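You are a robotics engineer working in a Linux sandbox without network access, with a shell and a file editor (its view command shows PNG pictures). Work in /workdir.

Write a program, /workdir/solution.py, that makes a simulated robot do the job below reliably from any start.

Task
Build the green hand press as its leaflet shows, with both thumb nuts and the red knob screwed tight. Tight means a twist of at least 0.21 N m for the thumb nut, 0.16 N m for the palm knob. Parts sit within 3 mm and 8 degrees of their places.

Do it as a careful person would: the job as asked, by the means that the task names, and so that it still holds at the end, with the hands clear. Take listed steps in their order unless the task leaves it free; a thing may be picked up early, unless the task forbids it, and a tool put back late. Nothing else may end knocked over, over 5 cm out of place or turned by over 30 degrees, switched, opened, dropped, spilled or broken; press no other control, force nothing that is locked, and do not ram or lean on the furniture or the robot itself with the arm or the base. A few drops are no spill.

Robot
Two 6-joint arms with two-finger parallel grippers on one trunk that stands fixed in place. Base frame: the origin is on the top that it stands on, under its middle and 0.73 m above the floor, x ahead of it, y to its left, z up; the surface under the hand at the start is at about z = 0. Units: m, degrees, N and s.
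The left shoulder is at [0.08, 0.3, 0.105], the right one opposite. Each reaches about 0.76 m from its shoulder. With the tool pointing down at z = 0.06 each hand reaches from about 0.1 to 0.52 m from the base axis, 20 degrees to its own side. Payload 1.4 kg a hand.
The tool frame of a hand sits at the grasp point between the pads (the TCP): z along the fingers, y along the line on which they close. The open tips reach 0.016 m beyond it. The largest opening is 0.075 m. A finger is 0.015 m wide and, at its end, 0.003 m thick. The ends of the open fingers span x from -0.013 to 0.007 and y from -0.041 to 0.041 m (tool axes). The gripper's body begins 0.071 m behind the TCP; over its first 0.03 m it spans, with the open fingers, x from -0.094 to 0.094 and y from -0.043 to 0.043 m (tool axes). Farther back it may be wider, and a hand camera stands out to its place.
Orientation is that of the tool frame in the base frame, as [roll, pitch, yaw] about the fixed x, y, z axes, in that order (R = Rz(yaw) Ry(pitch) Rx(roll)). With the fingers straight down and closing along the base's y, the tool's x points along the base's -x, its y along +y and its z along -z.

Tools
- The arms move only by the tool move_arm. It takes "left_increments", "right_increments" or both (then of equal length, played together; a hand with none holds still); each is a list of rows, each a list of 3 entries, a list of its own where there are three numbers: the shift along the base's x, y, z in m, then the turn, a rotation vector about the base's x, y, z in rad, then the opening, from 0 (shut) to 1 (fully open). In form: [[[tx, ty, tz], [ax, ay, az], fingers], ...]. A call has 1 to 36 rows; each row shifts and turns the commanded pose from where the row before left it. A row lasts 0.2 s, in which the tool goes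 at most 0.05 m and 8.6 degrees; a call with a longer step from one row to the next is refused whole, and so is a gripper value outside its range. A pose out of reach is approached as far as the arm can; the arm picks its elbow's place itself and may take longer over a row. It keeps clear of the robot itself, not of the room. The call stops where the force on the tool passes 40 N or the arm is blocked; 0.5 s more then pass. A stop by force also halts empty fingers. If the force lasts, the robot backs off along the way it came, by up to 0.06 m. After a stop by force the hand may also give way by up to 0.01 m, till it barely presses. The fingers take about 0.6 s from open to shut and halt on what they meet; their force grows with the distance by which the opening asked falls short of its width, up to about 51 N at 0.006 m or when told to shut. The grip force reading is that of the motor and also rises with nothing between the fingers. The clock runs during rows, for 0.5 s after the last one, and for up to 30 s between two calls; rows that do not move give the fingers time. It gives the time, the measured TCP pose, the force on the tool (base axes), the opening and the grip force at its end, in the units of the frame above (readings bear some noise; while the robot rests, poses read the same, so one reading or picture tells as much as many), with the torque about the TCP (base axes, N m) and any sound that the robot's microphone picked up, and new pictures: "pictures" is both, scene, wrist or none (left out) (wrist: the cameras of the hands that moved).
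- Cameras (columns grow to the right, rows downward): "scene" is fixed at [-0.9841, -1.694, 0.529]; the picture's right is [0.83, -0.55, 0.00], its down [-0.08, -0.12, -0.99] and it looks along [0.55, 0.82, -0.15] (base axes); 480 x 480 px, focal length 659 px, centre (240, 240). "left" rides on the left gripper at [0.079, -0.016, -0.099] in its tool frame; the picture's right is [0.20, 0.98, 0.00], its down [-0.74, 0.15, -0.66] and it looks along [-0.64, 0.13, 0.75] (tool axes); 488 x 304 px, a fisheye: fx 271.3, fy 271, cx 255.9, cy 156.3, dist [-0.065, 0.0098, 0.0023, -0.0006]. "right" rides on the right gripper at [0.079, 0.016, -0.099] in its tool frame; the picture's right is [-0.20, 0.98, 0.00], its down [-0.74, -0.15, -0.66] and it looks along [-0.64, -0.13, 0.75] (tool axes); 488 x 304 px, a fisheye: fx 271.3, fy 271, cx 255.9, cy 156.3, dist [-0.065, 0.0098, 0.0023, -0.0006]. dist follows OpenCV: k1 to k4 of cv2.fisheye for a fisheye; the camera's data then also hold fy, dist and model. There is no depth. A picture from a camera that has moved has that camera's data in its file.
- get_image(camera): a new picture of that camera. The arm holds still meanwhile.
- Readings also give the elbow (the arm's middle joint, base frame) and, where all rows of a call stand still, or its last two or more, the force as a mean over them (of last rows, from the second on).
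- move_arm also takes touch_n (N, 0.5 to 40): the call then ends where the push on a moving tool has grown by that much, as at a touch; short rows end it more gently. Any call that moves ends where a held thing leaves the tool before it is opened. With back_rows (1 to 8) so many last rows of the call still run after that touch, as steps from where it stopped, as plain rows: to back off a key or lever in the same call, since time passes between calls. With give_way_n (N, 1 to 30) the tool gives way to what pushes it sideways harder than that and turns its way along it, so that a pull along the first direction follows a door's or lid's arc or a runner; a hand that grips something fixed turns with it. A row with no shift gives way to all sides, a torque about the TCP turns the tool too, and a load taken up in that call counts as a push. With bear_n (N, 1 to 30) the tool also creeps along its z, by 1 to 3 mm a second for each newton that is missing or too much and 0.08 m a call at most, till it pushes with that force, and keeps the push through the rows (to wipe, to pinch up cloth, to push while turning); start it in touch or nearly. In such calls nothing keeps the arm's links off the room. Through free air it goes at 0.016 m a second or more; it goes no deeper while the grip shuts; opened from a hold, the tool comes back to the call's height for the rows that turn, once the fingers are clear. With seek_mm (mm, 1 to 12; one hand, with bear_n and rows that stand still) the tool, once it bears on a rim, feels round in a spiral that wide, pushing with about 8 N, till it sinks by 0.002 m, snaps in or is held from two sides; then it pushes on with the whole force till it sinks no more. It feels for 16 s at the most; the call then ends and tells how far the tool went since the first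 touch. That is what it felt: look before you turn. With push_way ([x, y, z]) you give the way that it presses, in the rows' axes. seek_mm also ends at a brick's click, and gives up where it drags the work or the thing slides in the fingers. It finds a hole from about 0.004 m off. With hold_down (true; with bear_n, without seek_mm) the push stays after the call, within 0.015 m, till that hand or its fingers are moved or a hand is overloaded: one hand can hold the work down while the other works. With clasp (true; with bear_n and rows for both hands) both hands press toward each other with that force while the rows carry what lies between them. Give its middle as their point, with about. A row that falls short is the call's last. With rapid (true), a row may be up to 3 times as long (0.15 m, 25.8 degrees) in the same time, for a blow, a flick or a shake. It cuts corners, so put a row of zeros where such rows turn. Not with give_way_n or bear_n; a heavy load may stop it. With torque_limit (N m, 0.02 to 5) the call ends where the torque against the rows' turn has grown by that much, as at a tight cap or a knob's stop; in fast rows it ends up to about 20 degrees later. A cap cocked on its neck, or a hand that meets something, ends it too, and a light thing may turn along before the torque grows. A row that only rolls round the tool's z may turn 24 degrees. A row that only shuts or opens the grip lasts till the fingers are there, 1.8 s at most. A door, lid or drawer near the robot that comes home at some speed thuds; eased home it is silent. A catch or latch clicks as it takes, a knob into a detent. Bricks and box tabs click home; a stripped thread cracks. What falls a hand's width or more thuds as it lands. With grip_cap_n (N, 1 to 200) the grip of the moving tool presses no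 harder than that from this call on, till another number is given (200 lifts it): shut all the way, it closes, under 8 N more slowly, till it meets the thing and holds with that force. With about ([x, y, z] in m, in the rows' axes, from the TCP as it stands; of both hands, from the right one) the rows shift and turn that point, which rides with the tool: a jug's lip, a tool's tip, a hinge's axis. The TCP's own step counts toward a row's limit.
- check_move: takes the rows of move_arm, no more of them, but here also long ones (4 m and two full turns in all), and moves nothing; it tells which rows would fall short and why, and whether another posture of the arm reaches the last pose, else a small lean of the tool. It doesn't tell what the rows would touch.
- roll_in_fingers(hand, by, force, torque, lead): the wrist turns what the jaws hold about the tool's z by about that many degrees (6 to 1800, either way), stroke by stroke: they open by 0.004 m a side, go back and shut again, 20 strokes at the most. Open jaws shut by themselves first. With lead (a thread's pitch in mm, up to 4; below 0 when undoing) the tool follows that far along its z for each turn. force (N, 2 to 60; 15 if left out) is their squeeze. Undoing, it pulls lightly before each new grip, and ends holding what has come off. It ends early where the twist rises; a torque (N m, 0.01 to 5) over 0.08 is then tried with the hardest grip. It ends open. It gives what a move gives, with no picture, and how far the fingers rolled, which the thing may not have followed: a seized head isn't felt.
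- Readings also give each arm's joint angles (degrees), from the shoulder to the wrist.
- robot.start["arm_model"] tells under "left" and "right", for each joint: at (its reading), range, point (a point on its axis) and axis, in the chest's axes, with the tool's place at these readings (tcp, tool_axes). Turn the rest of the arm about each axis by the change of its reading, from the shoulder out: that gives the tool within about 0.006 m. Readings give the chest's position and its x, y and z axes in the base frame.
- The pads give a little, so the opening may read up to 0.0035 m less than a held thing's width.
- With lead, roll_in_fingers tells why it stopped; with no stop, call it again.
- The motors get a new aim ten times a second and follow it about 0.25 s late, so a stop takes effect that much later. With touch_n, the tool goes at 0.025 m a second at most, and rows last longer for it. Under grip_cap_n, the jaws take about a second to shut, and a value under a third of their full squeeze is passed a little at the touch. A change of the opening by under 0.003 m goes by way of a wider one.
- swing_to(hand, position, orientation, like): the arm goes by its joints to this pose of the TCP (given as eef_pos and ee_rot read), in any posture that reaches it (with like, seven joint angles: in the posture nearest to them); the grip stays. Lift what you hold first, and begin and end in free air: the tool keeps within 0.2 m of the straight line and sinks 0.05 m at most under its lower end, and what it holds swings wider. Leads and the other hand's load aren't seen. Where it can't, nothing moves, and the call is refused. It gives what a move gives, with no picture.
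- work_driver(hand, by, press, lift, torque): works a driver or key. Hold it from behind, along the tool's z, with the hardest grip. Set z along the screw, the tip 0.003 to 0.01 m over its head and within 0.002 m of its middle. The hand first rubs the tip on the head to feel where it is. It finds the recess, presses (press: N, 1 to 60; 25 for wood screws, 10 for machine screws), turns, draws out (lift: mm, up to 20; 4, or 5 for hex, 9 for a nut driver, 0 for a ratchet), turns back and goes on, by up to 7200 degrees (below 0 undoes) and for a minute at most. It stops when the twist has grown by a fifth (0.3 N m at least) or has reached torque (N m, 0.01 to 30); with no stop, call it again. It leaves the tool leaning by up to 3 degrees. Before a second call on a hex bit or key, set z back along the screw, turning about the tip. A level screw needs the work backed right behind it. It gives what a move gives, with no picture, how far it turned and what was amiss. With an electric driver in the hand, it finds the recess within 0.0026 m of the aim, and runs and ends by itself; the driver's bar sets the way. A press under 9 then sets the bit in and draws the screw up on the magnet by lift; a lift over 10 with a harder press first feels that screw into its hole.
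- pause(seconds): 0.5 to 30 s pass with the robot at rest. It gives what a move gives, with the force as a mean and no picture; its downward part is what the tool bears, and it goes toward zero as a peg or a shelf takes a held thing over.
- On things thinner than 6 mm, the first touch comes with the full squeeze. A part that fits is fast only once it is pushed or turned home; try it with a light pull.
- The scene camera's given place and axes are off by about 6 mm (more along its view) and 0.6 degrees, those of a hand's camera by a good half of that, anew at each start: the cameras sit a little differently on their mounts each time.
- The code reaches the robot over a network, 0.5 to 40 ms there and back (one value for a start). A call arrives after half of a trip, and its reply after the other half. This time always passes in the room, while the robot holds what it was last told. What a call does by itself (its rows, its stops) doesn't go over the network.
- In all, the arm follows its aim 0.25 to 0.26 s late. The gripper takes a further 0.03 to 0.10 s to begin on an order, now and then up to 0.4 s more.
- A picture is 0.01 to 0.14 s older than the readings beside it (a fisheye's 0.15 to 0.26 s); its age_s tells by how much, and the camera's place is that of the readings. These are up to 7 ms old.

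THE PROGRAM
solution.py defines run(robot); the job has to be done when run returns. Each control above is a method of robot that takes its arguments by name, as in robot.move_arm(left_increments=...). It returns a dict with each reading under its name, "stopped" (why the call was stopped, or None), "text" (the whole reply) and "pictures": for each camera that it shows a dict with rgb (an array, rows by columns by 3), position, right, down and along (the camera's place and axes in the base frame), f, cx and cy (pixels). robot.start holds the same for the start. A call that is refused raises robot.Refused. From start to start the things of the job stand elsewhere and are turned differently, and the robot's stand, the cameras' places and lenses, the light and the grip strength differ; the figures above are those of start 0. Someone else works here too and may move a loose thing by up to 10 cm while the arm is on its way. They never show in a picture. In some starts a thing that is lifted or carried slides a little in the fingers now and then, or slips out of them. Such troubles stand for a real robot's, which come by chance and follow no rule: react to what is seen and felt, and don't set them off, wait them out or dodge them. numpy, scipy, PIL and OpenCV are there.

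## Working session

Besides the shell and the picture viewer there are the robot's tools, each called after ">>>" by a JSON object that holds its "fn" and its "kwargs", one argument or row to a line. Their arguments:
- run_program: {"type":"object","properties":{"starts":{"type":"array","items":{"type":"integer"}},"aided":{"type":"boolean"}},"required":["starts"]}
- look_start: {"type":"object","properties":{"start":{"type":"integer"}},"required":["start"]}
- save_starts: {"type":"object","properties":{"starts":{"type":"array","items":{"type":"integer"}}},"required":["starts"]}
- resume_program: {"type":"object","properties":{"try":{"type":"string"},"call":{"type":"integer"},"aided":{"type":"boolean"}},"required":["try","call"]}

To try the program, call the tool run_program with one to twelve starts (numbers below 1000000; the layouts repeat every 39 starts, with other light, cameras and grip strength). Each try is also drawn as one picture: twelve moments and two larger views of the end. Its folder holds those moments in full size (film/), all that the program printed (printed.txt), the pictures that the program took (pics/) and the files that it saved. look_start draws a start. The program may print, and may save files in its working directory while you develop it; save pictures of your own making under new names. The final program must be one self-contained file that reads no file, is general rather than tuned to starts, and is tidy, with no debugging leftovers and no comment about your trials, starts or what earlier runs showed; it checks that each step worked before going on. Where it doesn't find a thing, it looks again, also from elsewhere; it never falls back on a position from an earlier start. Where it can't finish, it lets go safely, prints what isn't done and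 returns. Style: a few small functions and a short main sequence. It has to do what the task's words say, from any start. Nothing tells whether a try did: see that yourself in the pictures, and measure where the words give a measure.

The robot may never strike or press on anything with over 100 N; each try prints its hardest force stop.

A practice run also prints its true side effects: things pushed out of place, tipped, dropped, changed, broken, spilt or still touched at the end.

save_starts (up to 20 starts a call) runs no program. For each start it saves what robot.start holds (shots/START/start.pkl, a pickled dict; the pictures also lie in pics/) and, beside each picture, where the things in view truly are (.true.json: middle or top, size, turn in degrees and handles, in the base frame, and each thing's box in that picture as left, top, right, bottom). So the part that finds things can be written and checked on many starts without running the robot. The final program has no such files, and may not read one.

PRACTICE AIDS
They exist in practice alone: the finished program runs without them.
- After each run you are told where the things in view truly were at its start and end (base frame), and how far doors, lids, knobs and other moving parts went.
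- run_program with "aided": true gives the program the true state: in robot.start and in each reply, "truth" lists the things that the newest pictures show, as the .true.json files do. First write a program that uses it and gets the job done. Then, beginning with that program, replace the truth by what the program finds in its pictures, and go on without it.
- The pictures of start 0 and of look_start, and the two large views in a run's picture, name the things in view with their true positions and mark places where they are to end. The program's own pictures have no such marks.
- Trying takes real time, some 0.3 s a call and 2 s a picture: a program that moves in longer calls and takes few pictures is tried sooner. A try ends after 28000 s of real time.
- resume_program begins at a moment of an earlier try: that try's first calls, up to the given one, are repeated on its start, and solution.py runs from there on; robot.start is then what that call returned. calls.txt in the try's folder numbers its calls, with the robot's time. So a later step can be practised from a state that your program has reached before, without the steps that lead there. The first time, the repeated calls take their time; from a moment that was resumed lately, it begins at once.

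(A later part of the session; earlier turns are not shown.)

```bash
cd /workdir; cat src/40_parts.py src/45_room.py
```

```text
# ---------------------------------------------------------------- the kit

TINTS = dict(green=(-1, 1, 0), yellow=(0, 1, -1), blue=(-1, 0, 1), red=(1, -1, 0), black=(-1, 0, .5), steel=(0, 0, 0))


@dataclass(eq=False)
class Kind:
    """A sort of part. Its origin is the middle of its underside, and its length runs along x."""
    name: str
    colour: str
    level: float        # the height at which its outline shows from above
    width: float        # across the fingers
    pinch: float        # the height at which the fingertips hold it
    solids: list
    round: bool = False

    def __post_init__(self):
        self.solids[0].tint = TINTS[self.colour]
        self.points = np.concatenate([np.linspace(s.starts, s.ends, 1 if len(s.corners) > 16 else 9).reshape(-1, 3)[::3]
                                      for s in self.solids if not s.rim])
        self.hover = self.points[:, 2].max() - self.pinch + 38      # how far over its grip the hand stops to look


def rims(z, *holes):
    return [rod(x, 0, [(z, r)]) for x, r in holes]


BASE = Kind('base', 'green', 17, 0, 0,
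            [box(79.6, 39.5, [(0, 1.7), (1.7, 0), (16.7, 0), (18.4, 1.7)])]
            + [rod(x, y, [(18.4, 5.3), (20.85, 5.3)], (1, -1, 0), 6) for x in (-68, 68) for y in (-30.1, 30.1)]
            + [rod(x, 0, [(18.4, 3), (23, 3), (29, 1.8)]) for x in (-25, 25)]
            + [rod(x, 0, [(18.4, 7), (94.6, 7), (96, 5.6)]) for x in (-55, 55)]
            + [rod(x, 0, [(96, 3.85), (119.6, 3.85), (121, 2.45)]) for x in (-55, 55)])
DIE = Kind('die', 'yellow', 14, 36, 10.5, [box(33.7, 17.7, [(0.2, 0), (15.8, 0)])] + rims(16, (-25, 3.4), (25, 3.4)))
SPRING = Kind('spring', 'blue', 25, 19, 35, [rod(0, 0, [(0.8, 9.15), (49.2, 9.15)])] + rims(49.2, (0, 7.5)), True)
RAM = Kind('ram', 'steel', 24, 12, 34,
           [box(69.75, 15.75, [(10.2, 0), (23.8, 0)]), box(24, 14, [(0, 0), (10, 0)]), rod(0, 0, [(24, 6), (76.5, 6), (77.5, 5)]),
            rod(0, 0, [(77.5, 3.87), (88, 3.87), (89, 2.9)])] + rims(24, (-55, 7.35), (55, 7.35)))
COLLAR = Kind('collar', 'yellow', 10, 24, 8, [rod(0, 0, [(0.2, 11.8), (11.8, 11.8)])] + rims(12, (0, 7.6)), True)
BRIDGE = Kind('bridge', 'green', 11, 28, 8, [box(69.75, 13.75, [(0.2, 0), (11.8, 0)])] + rims(12, (-55, 4.5), (0, 6.75), (55, 4.5)))
NUT = Kind('thumb nut', 'black', 10, 28, 8.5, [rod(0, 0, [(3, 13.45), (13.8, 13.45)])] + rims(14, (0, 4.3)), True)
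KNOB = Kind('knob', 'red', 20, 39, 9,
            [rod(0, 0, [(12, 19.25), (24, 19.25), (27, 16), (29, 8)]), rod(0, 0, [(0, 12), (12, 12)])], True)


@dataclass(eq=False)
class Step:
    kind: Kind
    x: float            # its place along the base
    z: float            # the height of its underside when it is home
    gates: tuple        # the heights of its underside at which it can catch on a pin's end or shoulder
    twist: float = 0    # N m, for a part that is screwed on


LEAFLET = [Step(DIE, 0, 18.4, (29,)),
           Step(SPRING, -55, 18.4, (121, 96)), Step(SPRING, 55, 18.4, (121, 96)),
           Step(RAM, 0, 58, (111, 86)),
           Step(COLLAR, -55, 82, (121, 96)), Step(COLLAR, 55, 82, (121, 96)),
           Step(BRIDGE, 0, 96, (147, 135.5, 121)),
           Step(NUT, -55, 108, (121,), 0.21), Step(NUT, 55, 108, (121,), 0.21),
           Step(KNOB, 0, 136, (147,), 0.16)]


@dataclass(eq=False)
class Part:
    kind: Kind
    pose: np.ndarray

    @property
    def body(self):
        return self.kind.solids, self.pose


# ---------------------------------------------------------------- finding things on the table

TABLE = np.array([(-20, -320), (740, 900)])     # the corners of the region that is searched
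CELL = 2.5


def grid(corners, z, cell=CELL):
    x, y = np.meshgrid(*(np.arange(a, b, cell) for a, b in np.transpose(corners)), indexing='ij')
    return np.stack([x, y, z + 0 * x], -1)


def from_above(views, points, *colours):
    """For each colour, the share of the views that show it at each point; and how well the point is seen."""
    counts = 0
    for view in views:
        masks, pixels = view.colours, np.float32(view.pixels(points))
        layers = np.float32(np.stack([masks[c] & masks['usable'] for c in ('usable',) + colours], -1))
        sharpness = (300 / norm(points - view.pose[:3, 3], axis=-1, keepdims=True)) ** 3
        counts = counts + cv2.remap(layers, pixels, None, cv2.INTER_LINEAR) * sharpness
    return *np.moveaxis(counts[..., 1:] / (counts[..., :1] + 1e-6), -1, 0), counts[..., 0]


def stencils(kind, pose, eye):
    """The cells that the part's body covers as seen from the eye, and a band round them."""
    def cells(solid):
        rays = apply(pose, solid.corners) - eye
        return (eye + rays * (kind.level - eye[2]) / rays[:, 2:])[:, 1::-1] / CELL

    def draw(solid, value):
        cv2.fillConvexPoly(body, cv2.convexHull(np.int32((cells(solid) + size) * 16)), value, shift=4)
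    size = int(abs(cells(kind.solids[0])).max()) + 6
    body = np.zeros((2 * size + 1, 2 * size + 1), np.uint8)
    draw(kind.solids[0], 1)
    away = cv2.distanceTransform(1 - body, cv2.DIST_L2, 5) * CELL
    core, band = cv2.distanceTransform(body, cv2.DIST_L2, 5) > 1, (away > 3) & (away < 11)
    for solid in kind.solids:
        if solid.rim and kind is not SPRING:
            draw(solid, 0)
    core = core & (body > 0)
    return np.float32(core / core.sum()), np.float32(band / band.sum())


def candidates(kind, views, corners=TABLE, least=0.5):
    """Places where something of the kind's colour and outline lies on bare table: (score, pose), best first."""
    points = grid(corners, kind.level)
    own, bare, seen = from_above(views, points, kind.colour, 'table')
    evidence = np.float32([2 * own - 1, bare - own]) * (seen > 0.02)
    eye = views[0].pose[:3, 3] - [*np.mean(corners, 0), 0] if len(views) == 1 else np.array([0, 0, 1e6])

    def score(yaw):
        inside, outside = (cv2.filter2D(e, -1, stencil, borderType=cv2.BORDER_CONSTANT).clip(0)
                           for e, stencil in zip(evidence, stencils(kind, at(yaw=yaw), eye)))
        return np.sqrt(inside * outside)
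    yaws = [0] if kind.round else np.arange(0, 180, 5) * DEG
    scores = np.array([score(yaw) for yaw in yaws])
    best, found = scores.max(0), []
    while best.max() > least:
        i, j = np.unravel_index(best.argmax(), best.shape)
        found.append((best[i, j], at(*points[i, j, :2], 0, yaws[scores[:, i, j].argmax()])))
        best[distance([(kind.solids[:1], found[-1][1])], points) < 15] = 0
    return found


def table_hue(view):
    """The logarithms of red over green and green over blue, for the table that fills the top of the view."""
    hues = -np.diff(np.log(view.image[:120] + 4)).reshape(-1, 2)
    return np.median(hues[(hues > 0.12).all(1)], axis=0)


# ---------------------------------------------------------------- calibration

def calibrate(arm, finger_fits, base_fits, first, doubt):
    """Sets the arm's joint offsets and its camera's mount so that the fits agree.

    Returns the base's pose, which was first taken to be as given, to within doubt.
    """
    def scales(fits, jitter):
        spreads = [inv(f.firmness + 1e-3 * np.eye(6)) + np.diag(np.square(jitter)) for f in fits]
        return inv(np.linalg.cholesky(spreads)), inv([f.M for f in fits])

    hand_scales, hands = scales(finger_fits, [.2, .2, .2, .003, .003, .003])
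    base_scales, bases = scales(base_fits, [.8, .8, .8, .004, .004, .004])
    postures = np.array([f.view.q for f in base_fits])
    spread = np.r_[np.array([.7, 1, 1, 3, 3, 3]) * DEG, [3] * 3, [3.5] * 3, [0.5 * DEG] * 3, doubt, doubt, doubt / 200]

    def unpack(x):
        offsets, shift, mount, (dx, dy, yaw) = np.split(x * spread, [6, 9, 15])
        base = at(*first[:2, 3] + [dx, dy], 0, np.arctan2(first[1, 0], first[0, 0]) + yaw)
        return arm.as_read.corrected(offsets, shift), arm.given_mount @ twist(mount), base

    def misses(x):
        chain, mount, base = unpack(x)
        return np.r_[x, (hand_scales @ untwist(hands @ inv(mount))[..., None]).ravel(),
                     (base_scales @ untwist(bases @ inv(chain.tool(postures) @ mount) @ base)[..., None]).ravel()]

    x = least_squares(misses, 0 * spread, loss='soft_l1').x
    arm.chain, arm.mount, base = unpack(least_squares(misses, x, loss='cauchy', f_scale=2).x)
    return base


# ---------------------------------------------------------------- the space round the robot

class Room:
    """The parts that have been found, and what else stands on the table."""
    CELL = 5
    STAND = [rod(0, 0, [(0, 42), (700, 42)], sides=12)] + [rod(60, y, [(0, 45), (100, 45)], sides=12) for y in (-300, 300)]

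    def __init__(self):
        self.arms, self.built, self.loose = [], [], []
        self.floor = 120    # the hands stay over this height till the parts are known
        self.cells = grid(TABLE, 0, self.CELL)
        x, y = self.cells[..., 0], self.cells[..., 1]
        self.bare = np.zeros(x.shape, bool)
        self.keep_off((x < 440) & (y > -100) & (y < 400))

    def keep_off(self, free):
        """Takes whatever is not free table for an obstacle: the side wall, leaning leaflets, or things that stand about."""
        x, y = self.cells[..., 0], self.cells[..., 1]
        self.wall = np.quantile(np.where(free, y, 0).max(1)[(x[:, 0] > 100) & (x[:, 0] < 420)], 0.7)
        self.free = free = free | (x < 150) | (y > self.wall - 15)
        depth = x - np.maximum.accumulate(np.where(free, x, 0), axis=0)
        table_behind = np.logical_or.accumulate(free[::-1], axis=0)[::-1]
        heights = np.where(free, -1, np.where(table_behind, 70, np.minimum(20 + 1.4 * depth, 280)))
        self.field = np.float32(distance_transform_edt(np.arange(0, 380, self.CELL) > heights[..., None]) * self.CELL)

    def chart(self, views):
        for view in views:
            table = cv2.morphologyEx(np.uint8(view.colours['table']), cv2.MORPH_OPEN, np.ones((5, 5), np.uint8))
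            self.bare |= (cv2.remap(table, np.float32(view.pixels(self.cells)), None, cv2.INTER_NEAREST) > 0) & (
                norm(self.cells - view.pose[:3, 3], axis=-1) < 600)
        for part in self.built[:1] + self.loose:
            self.bare |= distance([part.body], self.cells + [0, 0, part.kind.level]) < 14
        specks = np.ones((3, 3), np.uint8)
        self.keep_off(cv2.morphologyEx(np.uint8(self.bare), cv2.MORPH_CLOSE, specks) > 0)

    def distance(self, points, arm, without=None):
        """How far each point is from anything but the table, this arm and the given part."""
        bodies = [part.body for part in self.built + self.loose if part is not without]
        bodies += [(other.outline(), np.eye(4)) for other in self.arms if other is not arm] + [(self.STAND, np.eye(4))]
        index = np.moveaxis(points - self.cells[0, 0], -1, 0) / self.CELL
        return np.min([distance(bodies, points), self.wall - points[..., 1],
                       map_coordinates(self.field, index, order=1, mode='nearest') - self.CELL], axis=0)
```

```bash
cd /workdir; cat src/50_arm.py src/60_plan.py
```

```text
# ---------------------------------------------------------------- moving an arm

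TUCKED = np.array([0, -30, 105, 70, 0, 0]) * DEG     # high over the table
SPARE_TRAVEL = np.array([3, 3, 6, 0.4, 5, 2]) * DEG  # kept from the joints' limits
SLACK = np.array([.13, .25, .25, .35, .45, .55]) * DEG   # how far friction lets each joint stand from its aim
SHAKE = SLACK * np.linspace(1.4, 0.35, 8)[:, None] * (2 * [(1, -1, 1, 1, 1, 1), (1, 1, -1, -1, 1, 1),
                                                           (-1, 1, -1, -1, -1, -1), (-1, -1, 1, 1, -1, -1)])
PINCH = np.array([-1, 0, 10.])                       # between the fingertips, in tool axes


def joint_line(a, b):
    return np.linspace(a, b, int(abs(b - a).max() / (1.5 * DEG)) + 2)


class Arm:
    """One arm. Postures are joint angles as read; poses are true ones, once the arm is calibrated."""

    def __init__(self, robot, side, room):
        self.robot, self.side, self.room = robot, side, room
        self.chain = self.as_read = Chain(robot.start, side)
        self.limits = self.chain.low + SPARE_TRAVEL, self.chain.high - SPARE_TRAVEL
        self.aim = self.note(robot.start)      # where the tool, as read, would rest if nothing held it back
        self.mount = self.given_mount = inv(self.aim) @ camera_pose(robot.start['pictures'][side])
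        self.opening, self.load = 75., None
        self.view = View(self, robot.start['pictures'][side])
        self.table_hue = table_hue(self.view)
        room.arms.append(self)

    @property
    def tool(self):
        return self.chain.tool(self.q)

    def posture_for(self, pose):
        return self.as_read.solve(pose, self.q, self.chain.low - 0.1, self.chain.high + 0.1)[0]

    def note(self, reply):
        """Takes in a reply; returns the tool's pose as read."""
        axes = Rotation.from_euler('xyz', reply[self.side + '_ee_rot'], degrees=True).as_matrix()
        pose = frame(axes, np.multiply(reply[self.side + '_eef_pos'], 1000))
        self.q = self.chain.posture(reply[self.side + '_joint angles'])
        self.q = self.posture_for(pose)         # the pose is read more finely than the joints
        self.gap, self.torque = reply[self.side + '_finger_gap'] * 1000, reply[self.side + '_wrist_torque']
        return pose

    def look(self):
        self.note(self.robot.pause(seconds=0.5))
        self.view = View(self, self.robot.get_image(camera=self.side)['pictures'][self.side])
        return self.view

    def solve(self, goal, q=None, tip=PINCH):
        q = self.chain.guess(goal) if q is None else np.broadcast_to(q, goal.shape[:-2] + (6,))
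        return self.chain.solve(goal, q, *self.limits, tip)

    def outline(self):
        """Boxes round the hand and the limbs, for the other arm to keep clear of."""
        points, axes, tool = self.chain.links(self.q)
        hand = hand_balls(self.gap, self.side)
        limbs, radii = arm_balls(points, axes)
        groups = (apply(tool, hand[:, :3]), hand[:, 3:]), (limbs[:6], radii[:6, None]), (limbs[6:], radii[6:, None])
        return [slab(*np.c_[(c - r).min(0), (c + r).max(0)].ravel()) for c, r in groups]

    def clearance(self, q, gap=None, without=None, floor=None):
        """The least room round the arm in posture q. Without a floor, the load is left out and the fingers may touch down."""
        points, axes, tool = self.chain.links(q)
        hand = hand_balls(self.opening if gap is None else gap, self.side)
        if self.load and floor is not None:
            load = apply(self.load.pose, self.load.kind.points)
            hand = np.r_[hand, np.c_[load, np.ones(len(load))]]
        centres, (limbs, radii) = apply(tool, hand[:, :3]), arm_balls(points, axes)
        balls = np.concatenate([centres, limbs[..., 2:, :]], -2)
        room = self.room.distance(balls, self, without) - np.r_[hand[:, 3], radii[2:]]
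        own = norm(centres[..., None, :] - limbs[..., None, :8, :], axis=-1) - hand[:, 3:] - radii[:8]
        low = centres[..., 2] - hand[:, 3] - (-15 * (hand[:, 2] > -30) if floor is None else floor)
        return np.min([room.min(-1), own.min((-1, -2)), low.min(-1)], axis=0)

    def follow(self, path, stride=35, **options):
        """Moves along a path of postures; returns why it stopped early, or None."""
        poses = self.chain.tool(path)
        steps = np.maximum(norm(np.diff(poses[:, :3, 3], axis=0), axis=1),
                           340 * norm(turn_of(poses[1:] @ inv(poses[:-1])), axis=1))
        way = np.r_[0, np.cumsum(steps + 1e-6)]
        marks = np.r_[np.linspace(0, way[-1], int(way[-1] / stride) + 2)[1:], way[-1]]
        path = np.transpose([np.interp(marks, way, joint) for joint in path.T])
        for i in range(0, len(path), 33):
            stop = self.send(self.as_read.tool(path[i:i + 33]), **options)
            if stop:
                return stop

    def send(self, aims, **options):
        rows, longest = [], 3 if options.get('rapid') else 1
        for aim in aims:
            shift, spin = (aim - self.aim)[:3, 3], turn_of(aim @ inv(self.aim))
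            count = int(max(norm(shift) / 48, norm(spin) / (8.4 * DEG)) / longest) + 1
            rows += [[(shift / 1000 / count).tolist(), (spin / count).tolist(), self.opening / 75]] * count
            self.aim = aim
        reply = self.robot.move_arm(**{self.side + '_increments': rows}, pictures='none', **options)
        reached = self.note(reply)
        stop = reply['stopped'] or next((key for key in reply if 'out of reach' in key), None)
        if stop:
            self.aim = reached
        if self.load and self.gap < self.load.kind.width - 5:
            name, self.load = self.load.kind.name, None
            raise Trouble(f'the {name} slipped out of the fingers')
        return stop

    def straight(self, goal, tip=PINCH, **options):
        """Moves the tool along a line."""
        here, t = self.tool, np.linspace(0, 1, 25)[:, None]
        axes = turn(t * turn_of(goal @ inv(here))) @ here[:3, :3]
        tips = (1 - t) * apply(here, tip[None]) + t * apply(goal, tip[None])
        return self.follow(self.solve(frame(axes, tips - axes @ tip), self.q, tip)[0], **options)

    def grip(self, opening, **options):
        self.opening = opening
        self.send([self.aim] * 2, **options)

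    def tucked(self, q):
        return TUCKED + [q[0], 0, 0, 0, 0, q[5]]

    def settle(self, goal, tip=PINCH, within=0.7):
        """Shakes the joints loose just over the goal and comes down on it, till their give is made up for."""
        path = self.solve(np.array([at(z=z) @ goal for z in [5] * 9 + [3, 1.5, 0, 0]]), self.q, tip)[0]
        wanted = apply(self.chain.tool(path[-1]), tip[None])
        path[:8] += SHAKE
        stop = norm((goal - self.tool)[:3, 3]) > 8 and self.straight(at(z=5) @ goal, tip)
        for _ in range(4):
            stop = stop or self.send(self.as_read.tool(path.clip(self.chain.low, self.chain.high)))
            off = (apply(self.tool, tip[None]) - wanted)[0] * [1, 1, 0.4]
            if stop or norm(off) < within:
                return stop
            self.aim = self.as_read.tool(self.q + (path[-1] - self.q) * (0.1 if norm(off) > 2 else 0.4))

    def route(self, goal, widening):
        """Postures that lead to the goal through free air. The room asked for widens away from tight ends."""
        ends = np.array([self.q, goal])
        tight = self.clearance(ends, floor=self.room.floor) - 1.5

        def free(a, b):
            path = joint_line(a, b)
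            need = (tight + widening * abs(path[:, None] - ends).max(-1) / DEG).min(1).clip(max=18)
            return (self.clearance(path, floor=self.room.floor) > need).all()

        def exits(q):
            ways = [q + u * (self.tucked(q) - q + DICE.normal(0, 15 * DEG, 6) * (k % 2))
                    for k, u in enumerate(np.linspace(0.05, 1, 24))]
            return [q] + [w for w in np.clip(ways, *self.limits) if free(q, w)]

        if free(*ends):
            return ends
        routes = [(self.q, a, b, goal) for a, b in product(exits(self.q), exits(goal))]
        routes.sort(key=lambda r: norm(np.diff(r, axis=0) * [1, 1, 1, .6, .5, .3], axis=1).sum())
        return next((r for r in routes[::max(1, len(routes) // 80)] if free(r[1], r[2])), None)

    def climb(self, q):
        """Postures that lead straight up from q, as far as there is room, till the hand is over all loose things."""
        tool = self.chain.tool(q)
        lowest = apply(tool @ self.load.pose, self.load.kind.points)[:, 2].min() if self.load else tool[2, 3] - 16
        path = self.solve(np.array([at(z=z) @ tool for z in np.arange(0, max(105 - lowest, 1), 10)]), q)[0]
        room = self.clearance(path, floor=0)
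        return path[:1 + np.cumprod(room[1:] > min(room[0], 10) - 1.5).sum()]

    def pass_along(self, path):
        stop = abs(path[-1] - path[0]).max() > 1e-6 and self.follow(path)
        if stop:
            raise Trouble(f'the arm was stopped on its way: {stop}')

    def travel(self, goal):
        self.pass_along(self.climb(self.q))
        route = next((r for r in (self.route(goal, w) for w in (0.7, 0.2, 0)) if r is not None), None)
        if route is None:
            raise Trouble('there is no free way for the arm')
        for a, b in zip(route, route[1:]):
            self.pass_along(joint_line(a, b))

# ---------------------------------------------------------------- choosing how to hold things

SPARE = 6       # how far each open finger stands from the part


def holds(kind):
    """Poses of the tool on a part, in the part's axes, and how much each is disliked."""
    yaws = np.arange(0, 180, 15) if kind is RAM else [0]
    shifts = {DIE: (-16, -8, 0, 8, 16), BRIDGE: (-20, 0, 20)}.get(kind, [0])
    poses, dislike = [], []
    for yaw, pitch, shift in product(yaws, np.arange(-30, 46, 5), shifts):
        axes = pointing(yaw * DEG, pitch * DEG)
        lowest = (([(7.3, 0, 16), (-5.4, 0, 16), (-29.5, 0, -11.5)] - PINCH) @ axes[2]).min()
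        pinch = shift, 0, max(kind.pinch, 24 * (kind is RAM) + 1.8 - lowest)
        poses.append(frame(axes, pinch - axes @ PINCH))
        dislike.append(0.1 * abs(pitch) + 0.1 * max(-pitch, 0) + 0.15 * abs(shift))
    return np.array(poses), np.array(dislike)


def turned(pose, freely):
    """The poses that differ from this one by a turn about its upright axis that doesn't matter."""
    return np.array([pose @ at(yaw=yaw * DEG) for yaw in range(0, 360, 10 if freely else 180)])


def rate(arm, kind, poses, grips, rise, without=None):
    """The room to spare for each grip on a part at each pose and on the way up from there; and the postures up there."""
    goals = poses @ grips[:, None]
    q, lean, miss = arm.solve(goals)
    within = (lean < 3 * DEG) & (miss < 1)
    spare = np.full(within.shape, -50.)
    spare[within] = 12 - 3 * lean[within] / DEG - 0.3 * (abs(q[within, 5]) / DEG - 95).clip(0)
    for height in np.linspace(0, rise, 4) if within.any() else ():
        q[within], lean, miss = arm.solve(at(z=height) @ goals[within], q[within])
        room = arm.clearance(q[within], kind.width + 2 * SPARE, without)
        spare[within] = np.min([spare[within], room, 12 - lean / DEG - 3 * miss], axis=0)
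    return spare, q


def rise_of(step):
    """How far above its home a part is first held."""
    return max(step.gates[0], 111) + 12 - step.z


def seat_of(step, base):
    return base @ at(step.x, 0, step.z)


def rate_seat(arm, step, grips):
    seats = turned(seat_of(step, arm.room.built[0].pose) @ at(z=4), step.kind.round)
    return rate(arm, step.kind, seats, grips, rise_of(step) - 4)


def free_spot(arm, part):
    """The place that is farthest from other things, within easy reach of this arm and of the one that builds."""
    points = arm.room.cells[::3, ::3] + [0, 0, 12]
    strain = np.max([abs(norm((points - a.chain.points[0])[..., :2], axis=-1) - 330) for a in (arm, arm.room.arms[0])], 0)
    room = arm.room.distance(points, arm, part) - 0.1 * strain - (strain - 90).clip(0) - 1e3 * (points[..., 0] < 170)
    return at(*points[np.unravel_index(room.argmax(), room.shape)][:2])


def choose_grip(arm, part, step=None):
    """The best grip on the part: its merit, the grip, the posture above it, and whether it also serves for the step."""
    kind, (grips, dislike) = part.kind, holds(part.kind)
    poses, direct = turned(part.pose, kind.round), False
    here, postures = rate(arm, kind, poses, grips, kind.hover, part)
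    if step:
        there = np.sort(rate_seat(arm, step, grips)[0])[:, -18 if step.twist else -1]   # a screw needs room to turn
        direct = np.minimum(here, there[:, None]).max() > min(there.max() - 1.5, 3)
        dislike *= 6 if step.twist else 1
    if not direct:
        there = rate(arm, kind, turned(free_spot(arm, part), True), grips, kind.hover, part)[0].max(1)
    merit = np.minimum(here, there[:, None]) + 0.1 * (here + there[:, None]) - 0.5 * dislike[:, None]
    i, j = np.unravel_index((merit - 0.5 * abs(postures[..., 5])).argmax(), merit.shape)
    return min(here[i, j], there[i]), inv(part.pose) @ poses[j] @ grips[i], postures[i, j], direct
```

```bash
cd /workdir; cat src/70_look.py src/80_work.py src/85_fit.py src/90_main.py
```

```text
# ---------------------------------------------------------------- looking round

def lookout(arm, points, need, swing=(-112, 112), near=260):
    """Takes a picture from where the camera sees most of the points; near is as close as is of use."""
    low, high = np.array([(-80, -28, 45, 30, -60, swing[0]), (80, 55, 118, 84, 60, swing[1])]) * DEG
    q = DICE.uniform(low, high, (2500, 6)).clip(*arm.limits)
    q = q[abs(arm.chain.tool(q)[:, 2, 3] - 260) < 110]
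    q = q[arm.clearance(q, floor=110) > 30]
    lens, cameras = arm.view.lens, arm.chain.tool(q) @ arm.mount
    pixels = lens.project(apply(inv(cameras), points))
    hand = cv2.dilate(arm.view.mask([(palm(arm.gap) + fingers(arm.gap, FINGER[::2]), arm.view.tool)]), np.ones((25, 25)))
    shown = lens.shows(pixels, 15) & (cv2.remap(hand, np.float32(pixels), None, cv2.INTER_NEAREST) == 0)
    rays = cameras[:, None, :3, 3] - points
    gain = (shown * (near / norm(rays, axis=-1).clip(near)) ** 2 * unit(rays)[..., 2] ** 2 * need).sum(1)
    for best in np.argsort(-gain)[:4]:
        with suppress(Trouble):
            arm.travel(q[best])
            return arm.look()
    raise Trouble('the camera could not be brought to look')


def scan(arm, views, count):
    """Adds pictures of those parts of the table that the views show least well."""
    room = arm.room
    edge = distance_transform_edt(~(room.free & (room.cells[..., 1] < room.wall))) * room.CELL
    points = room.cells[::6, ::6][edge[::6, ::6] < 70]
    points = points[(points[:, 0] > 20) & (points[:, 1] > -240)]
    for _ in range(count):
        seen = from_above(views, points[None], 'table')[1][0] if views else 0
        views.append(lookout(arm, points, np.exp(-2.5 * seen) + np.zeros(len(points))))


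def wake(arm):
    """Raises the hand and finds its fingers in the camera's picture."""
    here = arm.tool
    arm.straight(frame(pointing(0, 22 * DEG), here[:3, 3] + [-10, 0, 65]))
    fits = []
    for opening in (75, 55, 38):
        arm.grip(opening)
        fits.append(fit_fingers(arm.look()))
    arm.grip(0)
    arm.mount = inv(max(fits, key=lambda f: f.quality).M)
    return [f for f in fits if f.quality > 0.5] or fits


def fit_base(view):
    """The base as one picture shows it, if it shows it well."""
    known = [part.pose for part in view.arm.room.built[:1]]
    corners = known[0][:2, 3] + [[-150], [150]] if known else TABLE
    poses = [pose for _, pose in candidates(BASE, [view], corners, 0.45)[:1]] + known
    fits = [fit(view, BASE.solids, nearest_turn(pose, poses[-1], False), [15, 15, 15, .06, .06, .06], [view.hand], 5)
            for pose in poses]
    return sorted((f for f in fits if f.quality > 0.55 and f.size > 130), key=lambda f: f.quality)[-1:]


def get_bearings(arm, views):
    """Finds the base, and calibrates the arm by looking at it from several sides."""
    room, finger_fits, base_fits = arm.room, wake(arm), []
    known = bool(room.built)
    while not room.built:
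        if len(views) == 16:
            raise Trouble('the base was not found')
        scan(arm, views, 1)
        base_fits = fit_base(views[-1])
        room.built = [Part(BASE, f.pose) for f in base_fits]
    base = room.built[0]
    for swing in [(-112, -55), (-30, 30), (55, 112), (-75, -15), (15, 75), (-112, 112), (-112, 112)]:
        views.append(lookout(arm, apply(base.pose, BASE.points[::4]), 1, swing, 220))
        base_fits += fit_base(views[-1])
        if base_fits:
            pose = calibrate(arm, finger_fits, base_fits, base.pose, 0.1 if known else 100)
            base.pose = base.pose if known else pose
        if len(base_fits) == 6:
            break
    if len(base_fits) < 3:
        raise Trouble('the base could not be measured')


def find_parts(arm, views, steps):
    """Looks over the table till the parts for these steps are found, or all of it has been seen several times."""
    room = arm.room
    for count in (4, 2, 2, 2, 2, 2):
        scan(arm, views, count)
        room.loose = []
        for kind in (RAM, BRIDGE, DIE, KNOB, COLLAR, NUT, SPRING):
            others = [part.body for part in room.built + room.loose]
            poses = [pose for _, pose in candidates(kind, views) if distance(others, pose[:3, 3] + [0, 0, 11]) > 5]
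            room.loose += [Part(kind, pose) for pose in poses[:sum(step.kind is kind for step in steps)]]
        room.chart(views)
        if len(room.loose) == len(steps):
            break
    room.floor = 15


# ---------------------------------------------------------------- picking up and putting down

def locate(view, part, reach):
    """The pose of a loose part by one picture, if it lies within reach of where it was seen."""
    kind, room = part.kind, view.arm.room
    others = [other.body for other in room.built + room.loose if other is not part]
    size = reach + norm(kind.points[:, :2], axis=1).max() + 20
    poses = [pose for _, pose in candidates(kind, [view], part.pose[:2, 3] + [[-size], [size]], 0.45)
             if distance(others, pose[:3, 3] + [0, 0, 11]) > 5 and norm((pose - part.pose)[:2, 3]) < reach]
    for pose in sorted(poses, key=lambda p: norm((p - part.pose)[:2, 3])):
        spread = [6, 6, 1.5, .008, .008, .001 if kind.round else .08]
        found = fit(view, kind.solids, nearest_turn(pose, part.pose, kind.round), spread, [view.hand] + others)
        if found.quality > 0.3:
            return nearest_turn(found.pose, part.pose, kind.round)
    raise Trouble(f'the {kind.name} is not where it was seen')


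def approach(arm, part, above):
    """Looks at the part from high over it; if it lies as expected, comes down to the posture above it."""
    expected, descent = part.pose, arm.climb(above)[::-1]
    arm.travel(descent[0])
    part.pose = locate(arm.look(), part, 130)
    if norm(apply(part.pose, part.kind.points) - apply(expected, part.kind.points), axis=1).max() > 12:
        return False
    arm.pass_along(descent)
    return True


def pick(arm, part, grip):
    kind = part.kind
    for _ in range(3):
        part.pose = nearest_turn(locate(arm.look(), part, 30), arm.tool @ inv(grip), kind.round)
        goal = part.pose @ grip
        if norm((apply(arm.tool, PINCH[None]) - apply(goal, PINCH[None]))[0, :2]) < 14:
            break
        arm.straight(at(z=kind.hover) @ goal)
    arm.settle(at(z=kind.hover - 24) @ goal, within=1.5)
    stop = arm.straight(goal, stride=6) or arm.send([at(*0.8 * (goal - arm.tool)[:3, 3].clip(-4, 4)) @ arm.aim] * 2)
    if stop or (arm.tool - goal)[2, 3] > 4:
        arm.straight(at(z=kind.hover) @ goal)
        raise Trouble(f'the hand did not get down to the {kind.name}: {stop}')
    held = inv(arm.tool) @ part.pose
    arm.grip(0, grip_cap_n=200)
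    if not kind.width - 5 < arm.gap < kind.width + 2:
        arm.grip(kind.width + 2 * SPARE)
        arm.straight(at(z=kind.hover) @ goal)
        raise Trouble(f'the fingers did not close on the {kind.name}')
    held[1, 3] -= apply(held, np.array([[0, 0, kind.pinch]]))[0, 1]
    arm.load = Part(kind, held)
    arm.room.loose.remove(part)
    arm.straight(at(z=kind.hover) @ goal)


def let_go(arm, kind, rise):
    """Opens the fingers and lifts them clear."""
    arm.load = None
    arm.grip(kind.width + 2 * SPARE)
    arm.straight(at(z=rise) @ arm.tool)


def put_down(arm):
    """Sets what the hand holds on a free spot of the table."""
    kind, grips = arm.load.kind, inv(arm.load.pose)[None]
    spots = turned(free_spot(arm, None), True)
    spare, postures = rate(arm, kind, spots, grips, kind.hover)
    best = (spare[0] - 3 * abs(postures[0, :, 5])).argmax()
    descent = arm.climb(postures[0, best])[::-1]
    arm.travel(descent[0])
    arm.pass_along(descent)
    arm.straight(at(z=8) @ spots[best] @ grips[0], stride=12)
    arm.straight(at(z=-5) @ spots[best] @ grips[0], stride=2, touch_n=5)
    arm.room.loose.append(Part(kind, spots[best]))
    let_go(arm, kind, kind.hover)


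def pass_over(arm, part):
    """Has the other arm set a part that is out of reach where both arms reach it."""
    helper = arm.room.arms[1]
    arm.travel(arm.tucked(arm.chain.home))
    if helper.chain is helper.as_read:
        helper.travel(helper.chain.home)
        get_bearings(helper, [])
    helper.grip(part.kind.width + 2 * SPARE)
    for _ in range(3):
        merit, grip, above, _ = choose_grip(helper, part)
        if merit > -3 and approach(helper, part, above):
            pick(helper, part, grip)
            put_down(helper)
            return helper.travel(helper.tucked(helper.chain.home))
    raise Trouble(f'the {part.kind.name} is out of reach')


def fetch(arm, step):
    """Picks up a part for the step, in a grip that serves to fit it."""
    arm.grip(step.kind.width + 2 * SPARE)
    for _ in range(6):
        options = [(*choose_grip(arm, part, step), part) for part in arm.room.loose if part.kind is step.kind]
        if not options:
            raise Trouble(f'no {step.kind.name} was found')
        merit, grip, above, direct, part = max(options, key=lambda o: o[0] + 20 * o[3])
        if merit < -3:
            pass_over(arm, part)
        elif approach(arm, part, above):
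            pick(arm, part, grip)
            if direct:
                return
            put_down(arm)
    raise Trouble(f'no good grip on the {step.kind.name}')


# ---------------------------------------------------------------- fitting a part to the press

def fit_press(view, covers):
    base, *fitted = view.arm.room.built
    return fit(view, BASE.solids, base.pose, [4, 4, 3, .008, .008, .01], [view.hand] + covers + [p.body for p in fitted]).pose


def sight(arm, step):
    """Measures the held part and the press in one picture; returns the part's home."""
    view, load = arm.look(), arm.load
    covers = [view.hand] + [part.body for part in arm.room.built]
    stayed, slid = [2, 0.5, 2, .001, .001, .001], [5, 0.5, 5, .01, .15, .001]
    if not load.kind.round:
        stayed, slid = [2, 2, 2, .03, .03, .03], [5, 5, 5, .1, .1, .1]
    stayed, slid = (fit(view, load.kind.solids, view.tool @ load.pose, spread, covers) for spread in (stayed, slid))
    held = slid if slid.quality > stayed.quality + 0.15 else stayed
    load.pose = inv(view.tool) @ held.pose
    return nearest_turn(seat_of(step, fit_press(view, [(load.kind.solids, held.pose)])), held.pose, load.kind.round)


def offset(arm, home):
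    """Where the held part is from its home, in the base's axes."""
    return (arm.tool @ arm.load.pose - home)[:3, 3]


def line_up(arm, step, height, aside):
    """Brings the held part's underside to this height, over its home or a little aside of it; returns that place."""
    home = at(*aside) @ sight(arm, step)
    for _ in range(3):
        arm.settle(home @ at(z=height - step.z) @ inv(arm.load.pose), arm.load.pose[:3, 3], 0.9)
        home = at(*aside) @ sight(arm, step)
        if norm(offset(arm, home)[:2]) < 1.2:
            break
    return home


def lower(arm, step, home, height, **options):
    """Lowers the held part's underside to this height; returns by how much it falls short."""
    arm.straight(home @ at(z=height - step.z) @ inv(arm.load.pose), arm.load.pose[:3, 3], **options)
    return offset(arm, home)[2] + step.z - height


def next_aside(misses):
    """Where a hole most likely is, from where it was seen, given the places where it was not."""
    spots = grid([(-6, -6), (6.1, 6.1)], 0, 0.25)[..., :2]
    chance = np.exp(-norm(spots, axis=-1) / 1.2)
    for miss in misses:
        chance *= 1 - 0.85 * np.exp(-(norm(spots - miss, axis=-1) / 1.4) ** 4)
    return spots.reshape(-1, 2)[cv2.GaussianBlur(chance, (0, 0), 3).argmax()]


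def pass_gate(arm, step, gate):
    """Lowers the held part past a place where it can catch; if it does, tries again a little aside.

    A part that has caught is at a known height, which tells how far off the camera is along its line of sight.
    A screwed part goes in only a short way, so it is first made to catch.
    """
    misses, drifts = [], []
    for attempt in range(16):
        aside = np.r_[next_aside(misses), 0] + (np.mean(drifts, 0) if drifts else 0)
        probing = step.twist and not attempt
        home = line_up(arm, step, gate + 3, aside + 5 * arm.tool[:3, 1] * bool(probing))
        if probing:
            lower(arm, step, home, gate - 6, stride=2)
        elif lower(arm, step, home, gate - 4, stride=2) < 3 and lower(arm, step, home, gate - 8, stride=2) < (
                3.7 if drifts else 2.5):
            return home
        seen = offset(arm, sight(arm, step))
        ray = (arm.tool @ arm.load.pose - arm.view.pose)[:3, 3]
        drifts.append(ray / ray[2] * np.clip(seen[2] + step.z - gate, -4, 2.5))
        misses.append((seen - drifts[-1])[:2])
        lower(arm, step, home, gate + 6)
    raise Trouble(f'the {step.kind.name} did not go on')


def slide_on(arm, step):
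    spare, postures = rate_seat(arm, step, inv(arm.load.pose)[None])
    arm.travel(postures[0, (spare[0] - 2 * abs(postures[0, :, 5])).argmax()])
    for gate in step.gates:
        home = pass_gate(arm, step, gate)
    if step.kind is not DIE:
        lower(arm, step, home, step.z - 3, stride=4, touch_n=15)
    if norm(offset(arm, sight(arm, step))) > 8:
        raise Trouble(f'the {step.kind.name} did not go home')


# ---------------------------------------------------------------- screwing

LEAD = 1.25 / 360       # mm a degree
TWIST_DOUBT = 0.27      # N m that the joints' friction may add to the reading


def longest_stroke(arm, step):
    """The posture over the screw from which the hand can turn it farthest, and by how many degrees."""
    (spare,), (postures,) = rate_seat(arm, step, inv(arm.load.pose)[None])
    good = (spare > min(spare.max() - 3, 4)) & (abs(postures[:, 5]) < 108 * DEG)
    runs = np.cumprod([np.roll(good, k) for k in range(22)], axis=0).sum(0)
    return postures[runs.argmax()], 10 * (runs.max() - 1)


class Screwing:
    """A part that stands on its thread, and the hand that turns it. Angles are degrees, clockwise."""

    def __init__(self, arm):
        self.arm, self.kind, self.grip = arm, arm.load.kind, inv(arm.load.pose)
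        self.axis = at(*(arm.tool @ arm.load.pose)[:3, 3], np.arctan2(*(arm.tool @ arm.load.pose)[1::-1, 0]))
        self.rise, arm.load = 4, None       # how much higher than at first the hand takes hold

    def where(self):
        pose = inv(self.axis) @ self.arm.tool @ inv(self.grip)
        return (70 - np.arctan2(pose[1, 0], pose[0, 0]) / DEG) % 360 - 70, pose[2, 3]

    def swivel(self, angle, press=0, **options):
        way = np.linspace(self.where(), (angle, self.rise - press), 25)
        goals = np.array([self.axis @ at(z=z, yaw=-a * DEG) for a, z in way]) @ self.grip
        return self.arm.follow(self.arm.solve(goals)[0], **options)

    def take_hold(self, force):
        self.arm.grip(self.kind.width + 2 * SPARE)
        self.swivel(0, stride=120, rapid=True)
        self.arm.grip(0, grip_cap_n=force)
        if abs(self.arm.gap - self.kind.width) > 5:
            self.arm.grip(self.kind.width + 2 * SPARE)
            raise Trouble(f'the {self.kind.name} is not on its thread')

    def run_down(self, stroke):
        """One quick stroke with a light grip; tells whether it met resistance."""
        self.take_hold(22)
        stop = self.swivel(stroke, press=2.5, stride=120, rapid=True, torque_limit=0.13)
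        self.rise = max(self.rise - self.where()[0] * LEAD, -3)
        return stop

    def tighten(self, twist):
        """Turns on in small steps with the hardest grip; tells whether the twist was reached."""
        self.take_hold(200)
        for angle in range(3, 60, 3):
            if self.swivel(angle, stride=40):
                return False
            if self.arm.torque[2] > twist + TWIST_DOUBT:
                return True
            if angle > 20 and self.arm.torque[2] < 0.08:
                return False


def screw_on(arm, step):
    posture, stroke = longest_stroke(arm, step)
    arm.travel(posture)
    pass_gate(arm, step, step.gates[0])
    screwing = Screwing(arm)
    for turns in np.arange(0, 12, stroke / 360):
        if (screwing.run_down(stroke) or turns > 7) and screwing.tighten(step.twist):
            return
    raise Trouble(f'the {step.kind.name} did not get tight')


# ---------------------------------------------------------------- checking the work

def in_place(view, step):
    """Whether the picture shows the step's part at its home."""
    kind, built = step.kind, [part.body for part in view.arm.room.built]
    home = seat_of(step, fit_press(view, [(kind.solids, seat_of(step, built[0][1]))]))
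    found = fit(view, kind.solids, home, [1, 1, 4, .01, .01, .001 if kind.round else .01], [view.hand] + built)
    shown = (view.mask([(kind.solids[:1], found.pose)]) > 0) & (view.mask([view.hand]) == 0)
    return found.quality, view.colours[kind.colour][shown].mean(), untwist(inv(home) @ found.pose)


# ---------------------------------------------------------------- the job

def back_off(arm):
    """Lifts the hand clear of the press, and sets down what it holds."""
    room = arm.room
    if room.built and distance([room.built[0].body], arm.tool[:3, 3] * [1, 1, 0]) < 10:
        lowest = (arm.tool @ arm.load.pose)[2, 3] if arm.load else arm.tool[2, 3] - 16
        goal = at(z=max((160 if len(room.built) > 4 else 135) - lowest, 0)) @ arm.tool
        if arm.straight(goal, stride=4, touch_n=15) and arm.load:
            let_go(arm, arm.load.kind, (goal - arm.tool)[2, 3])
    if arm.load:
        put_down(arm)


def retire(arms):
    for arm in arms:
        back_off(arm)
        arm.travel(arm.tucked(arm.q))


def do_step(arm, step):
    room = arm.room
    for attempt in range(5):
        try:
            if attempt:
                retire(room.arms)
                find_parts(arm, [], LEAFLET[len(room.built) - 1:])
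            fetch(arm, step)
            (screw_on if step.twist else slide_on)(arm, step)
            let_go(arm, step.kind, rise_of(step) + 10)
            in_place(arm.look(), step)
            room.built.append(Part(step.kind, seat_of(step, room.built[0].pose)))
            return
        except Trouble as trouble:
            print(trouble)
    raise Trouble(f'the {step.kind.name} could not be fitted')
```

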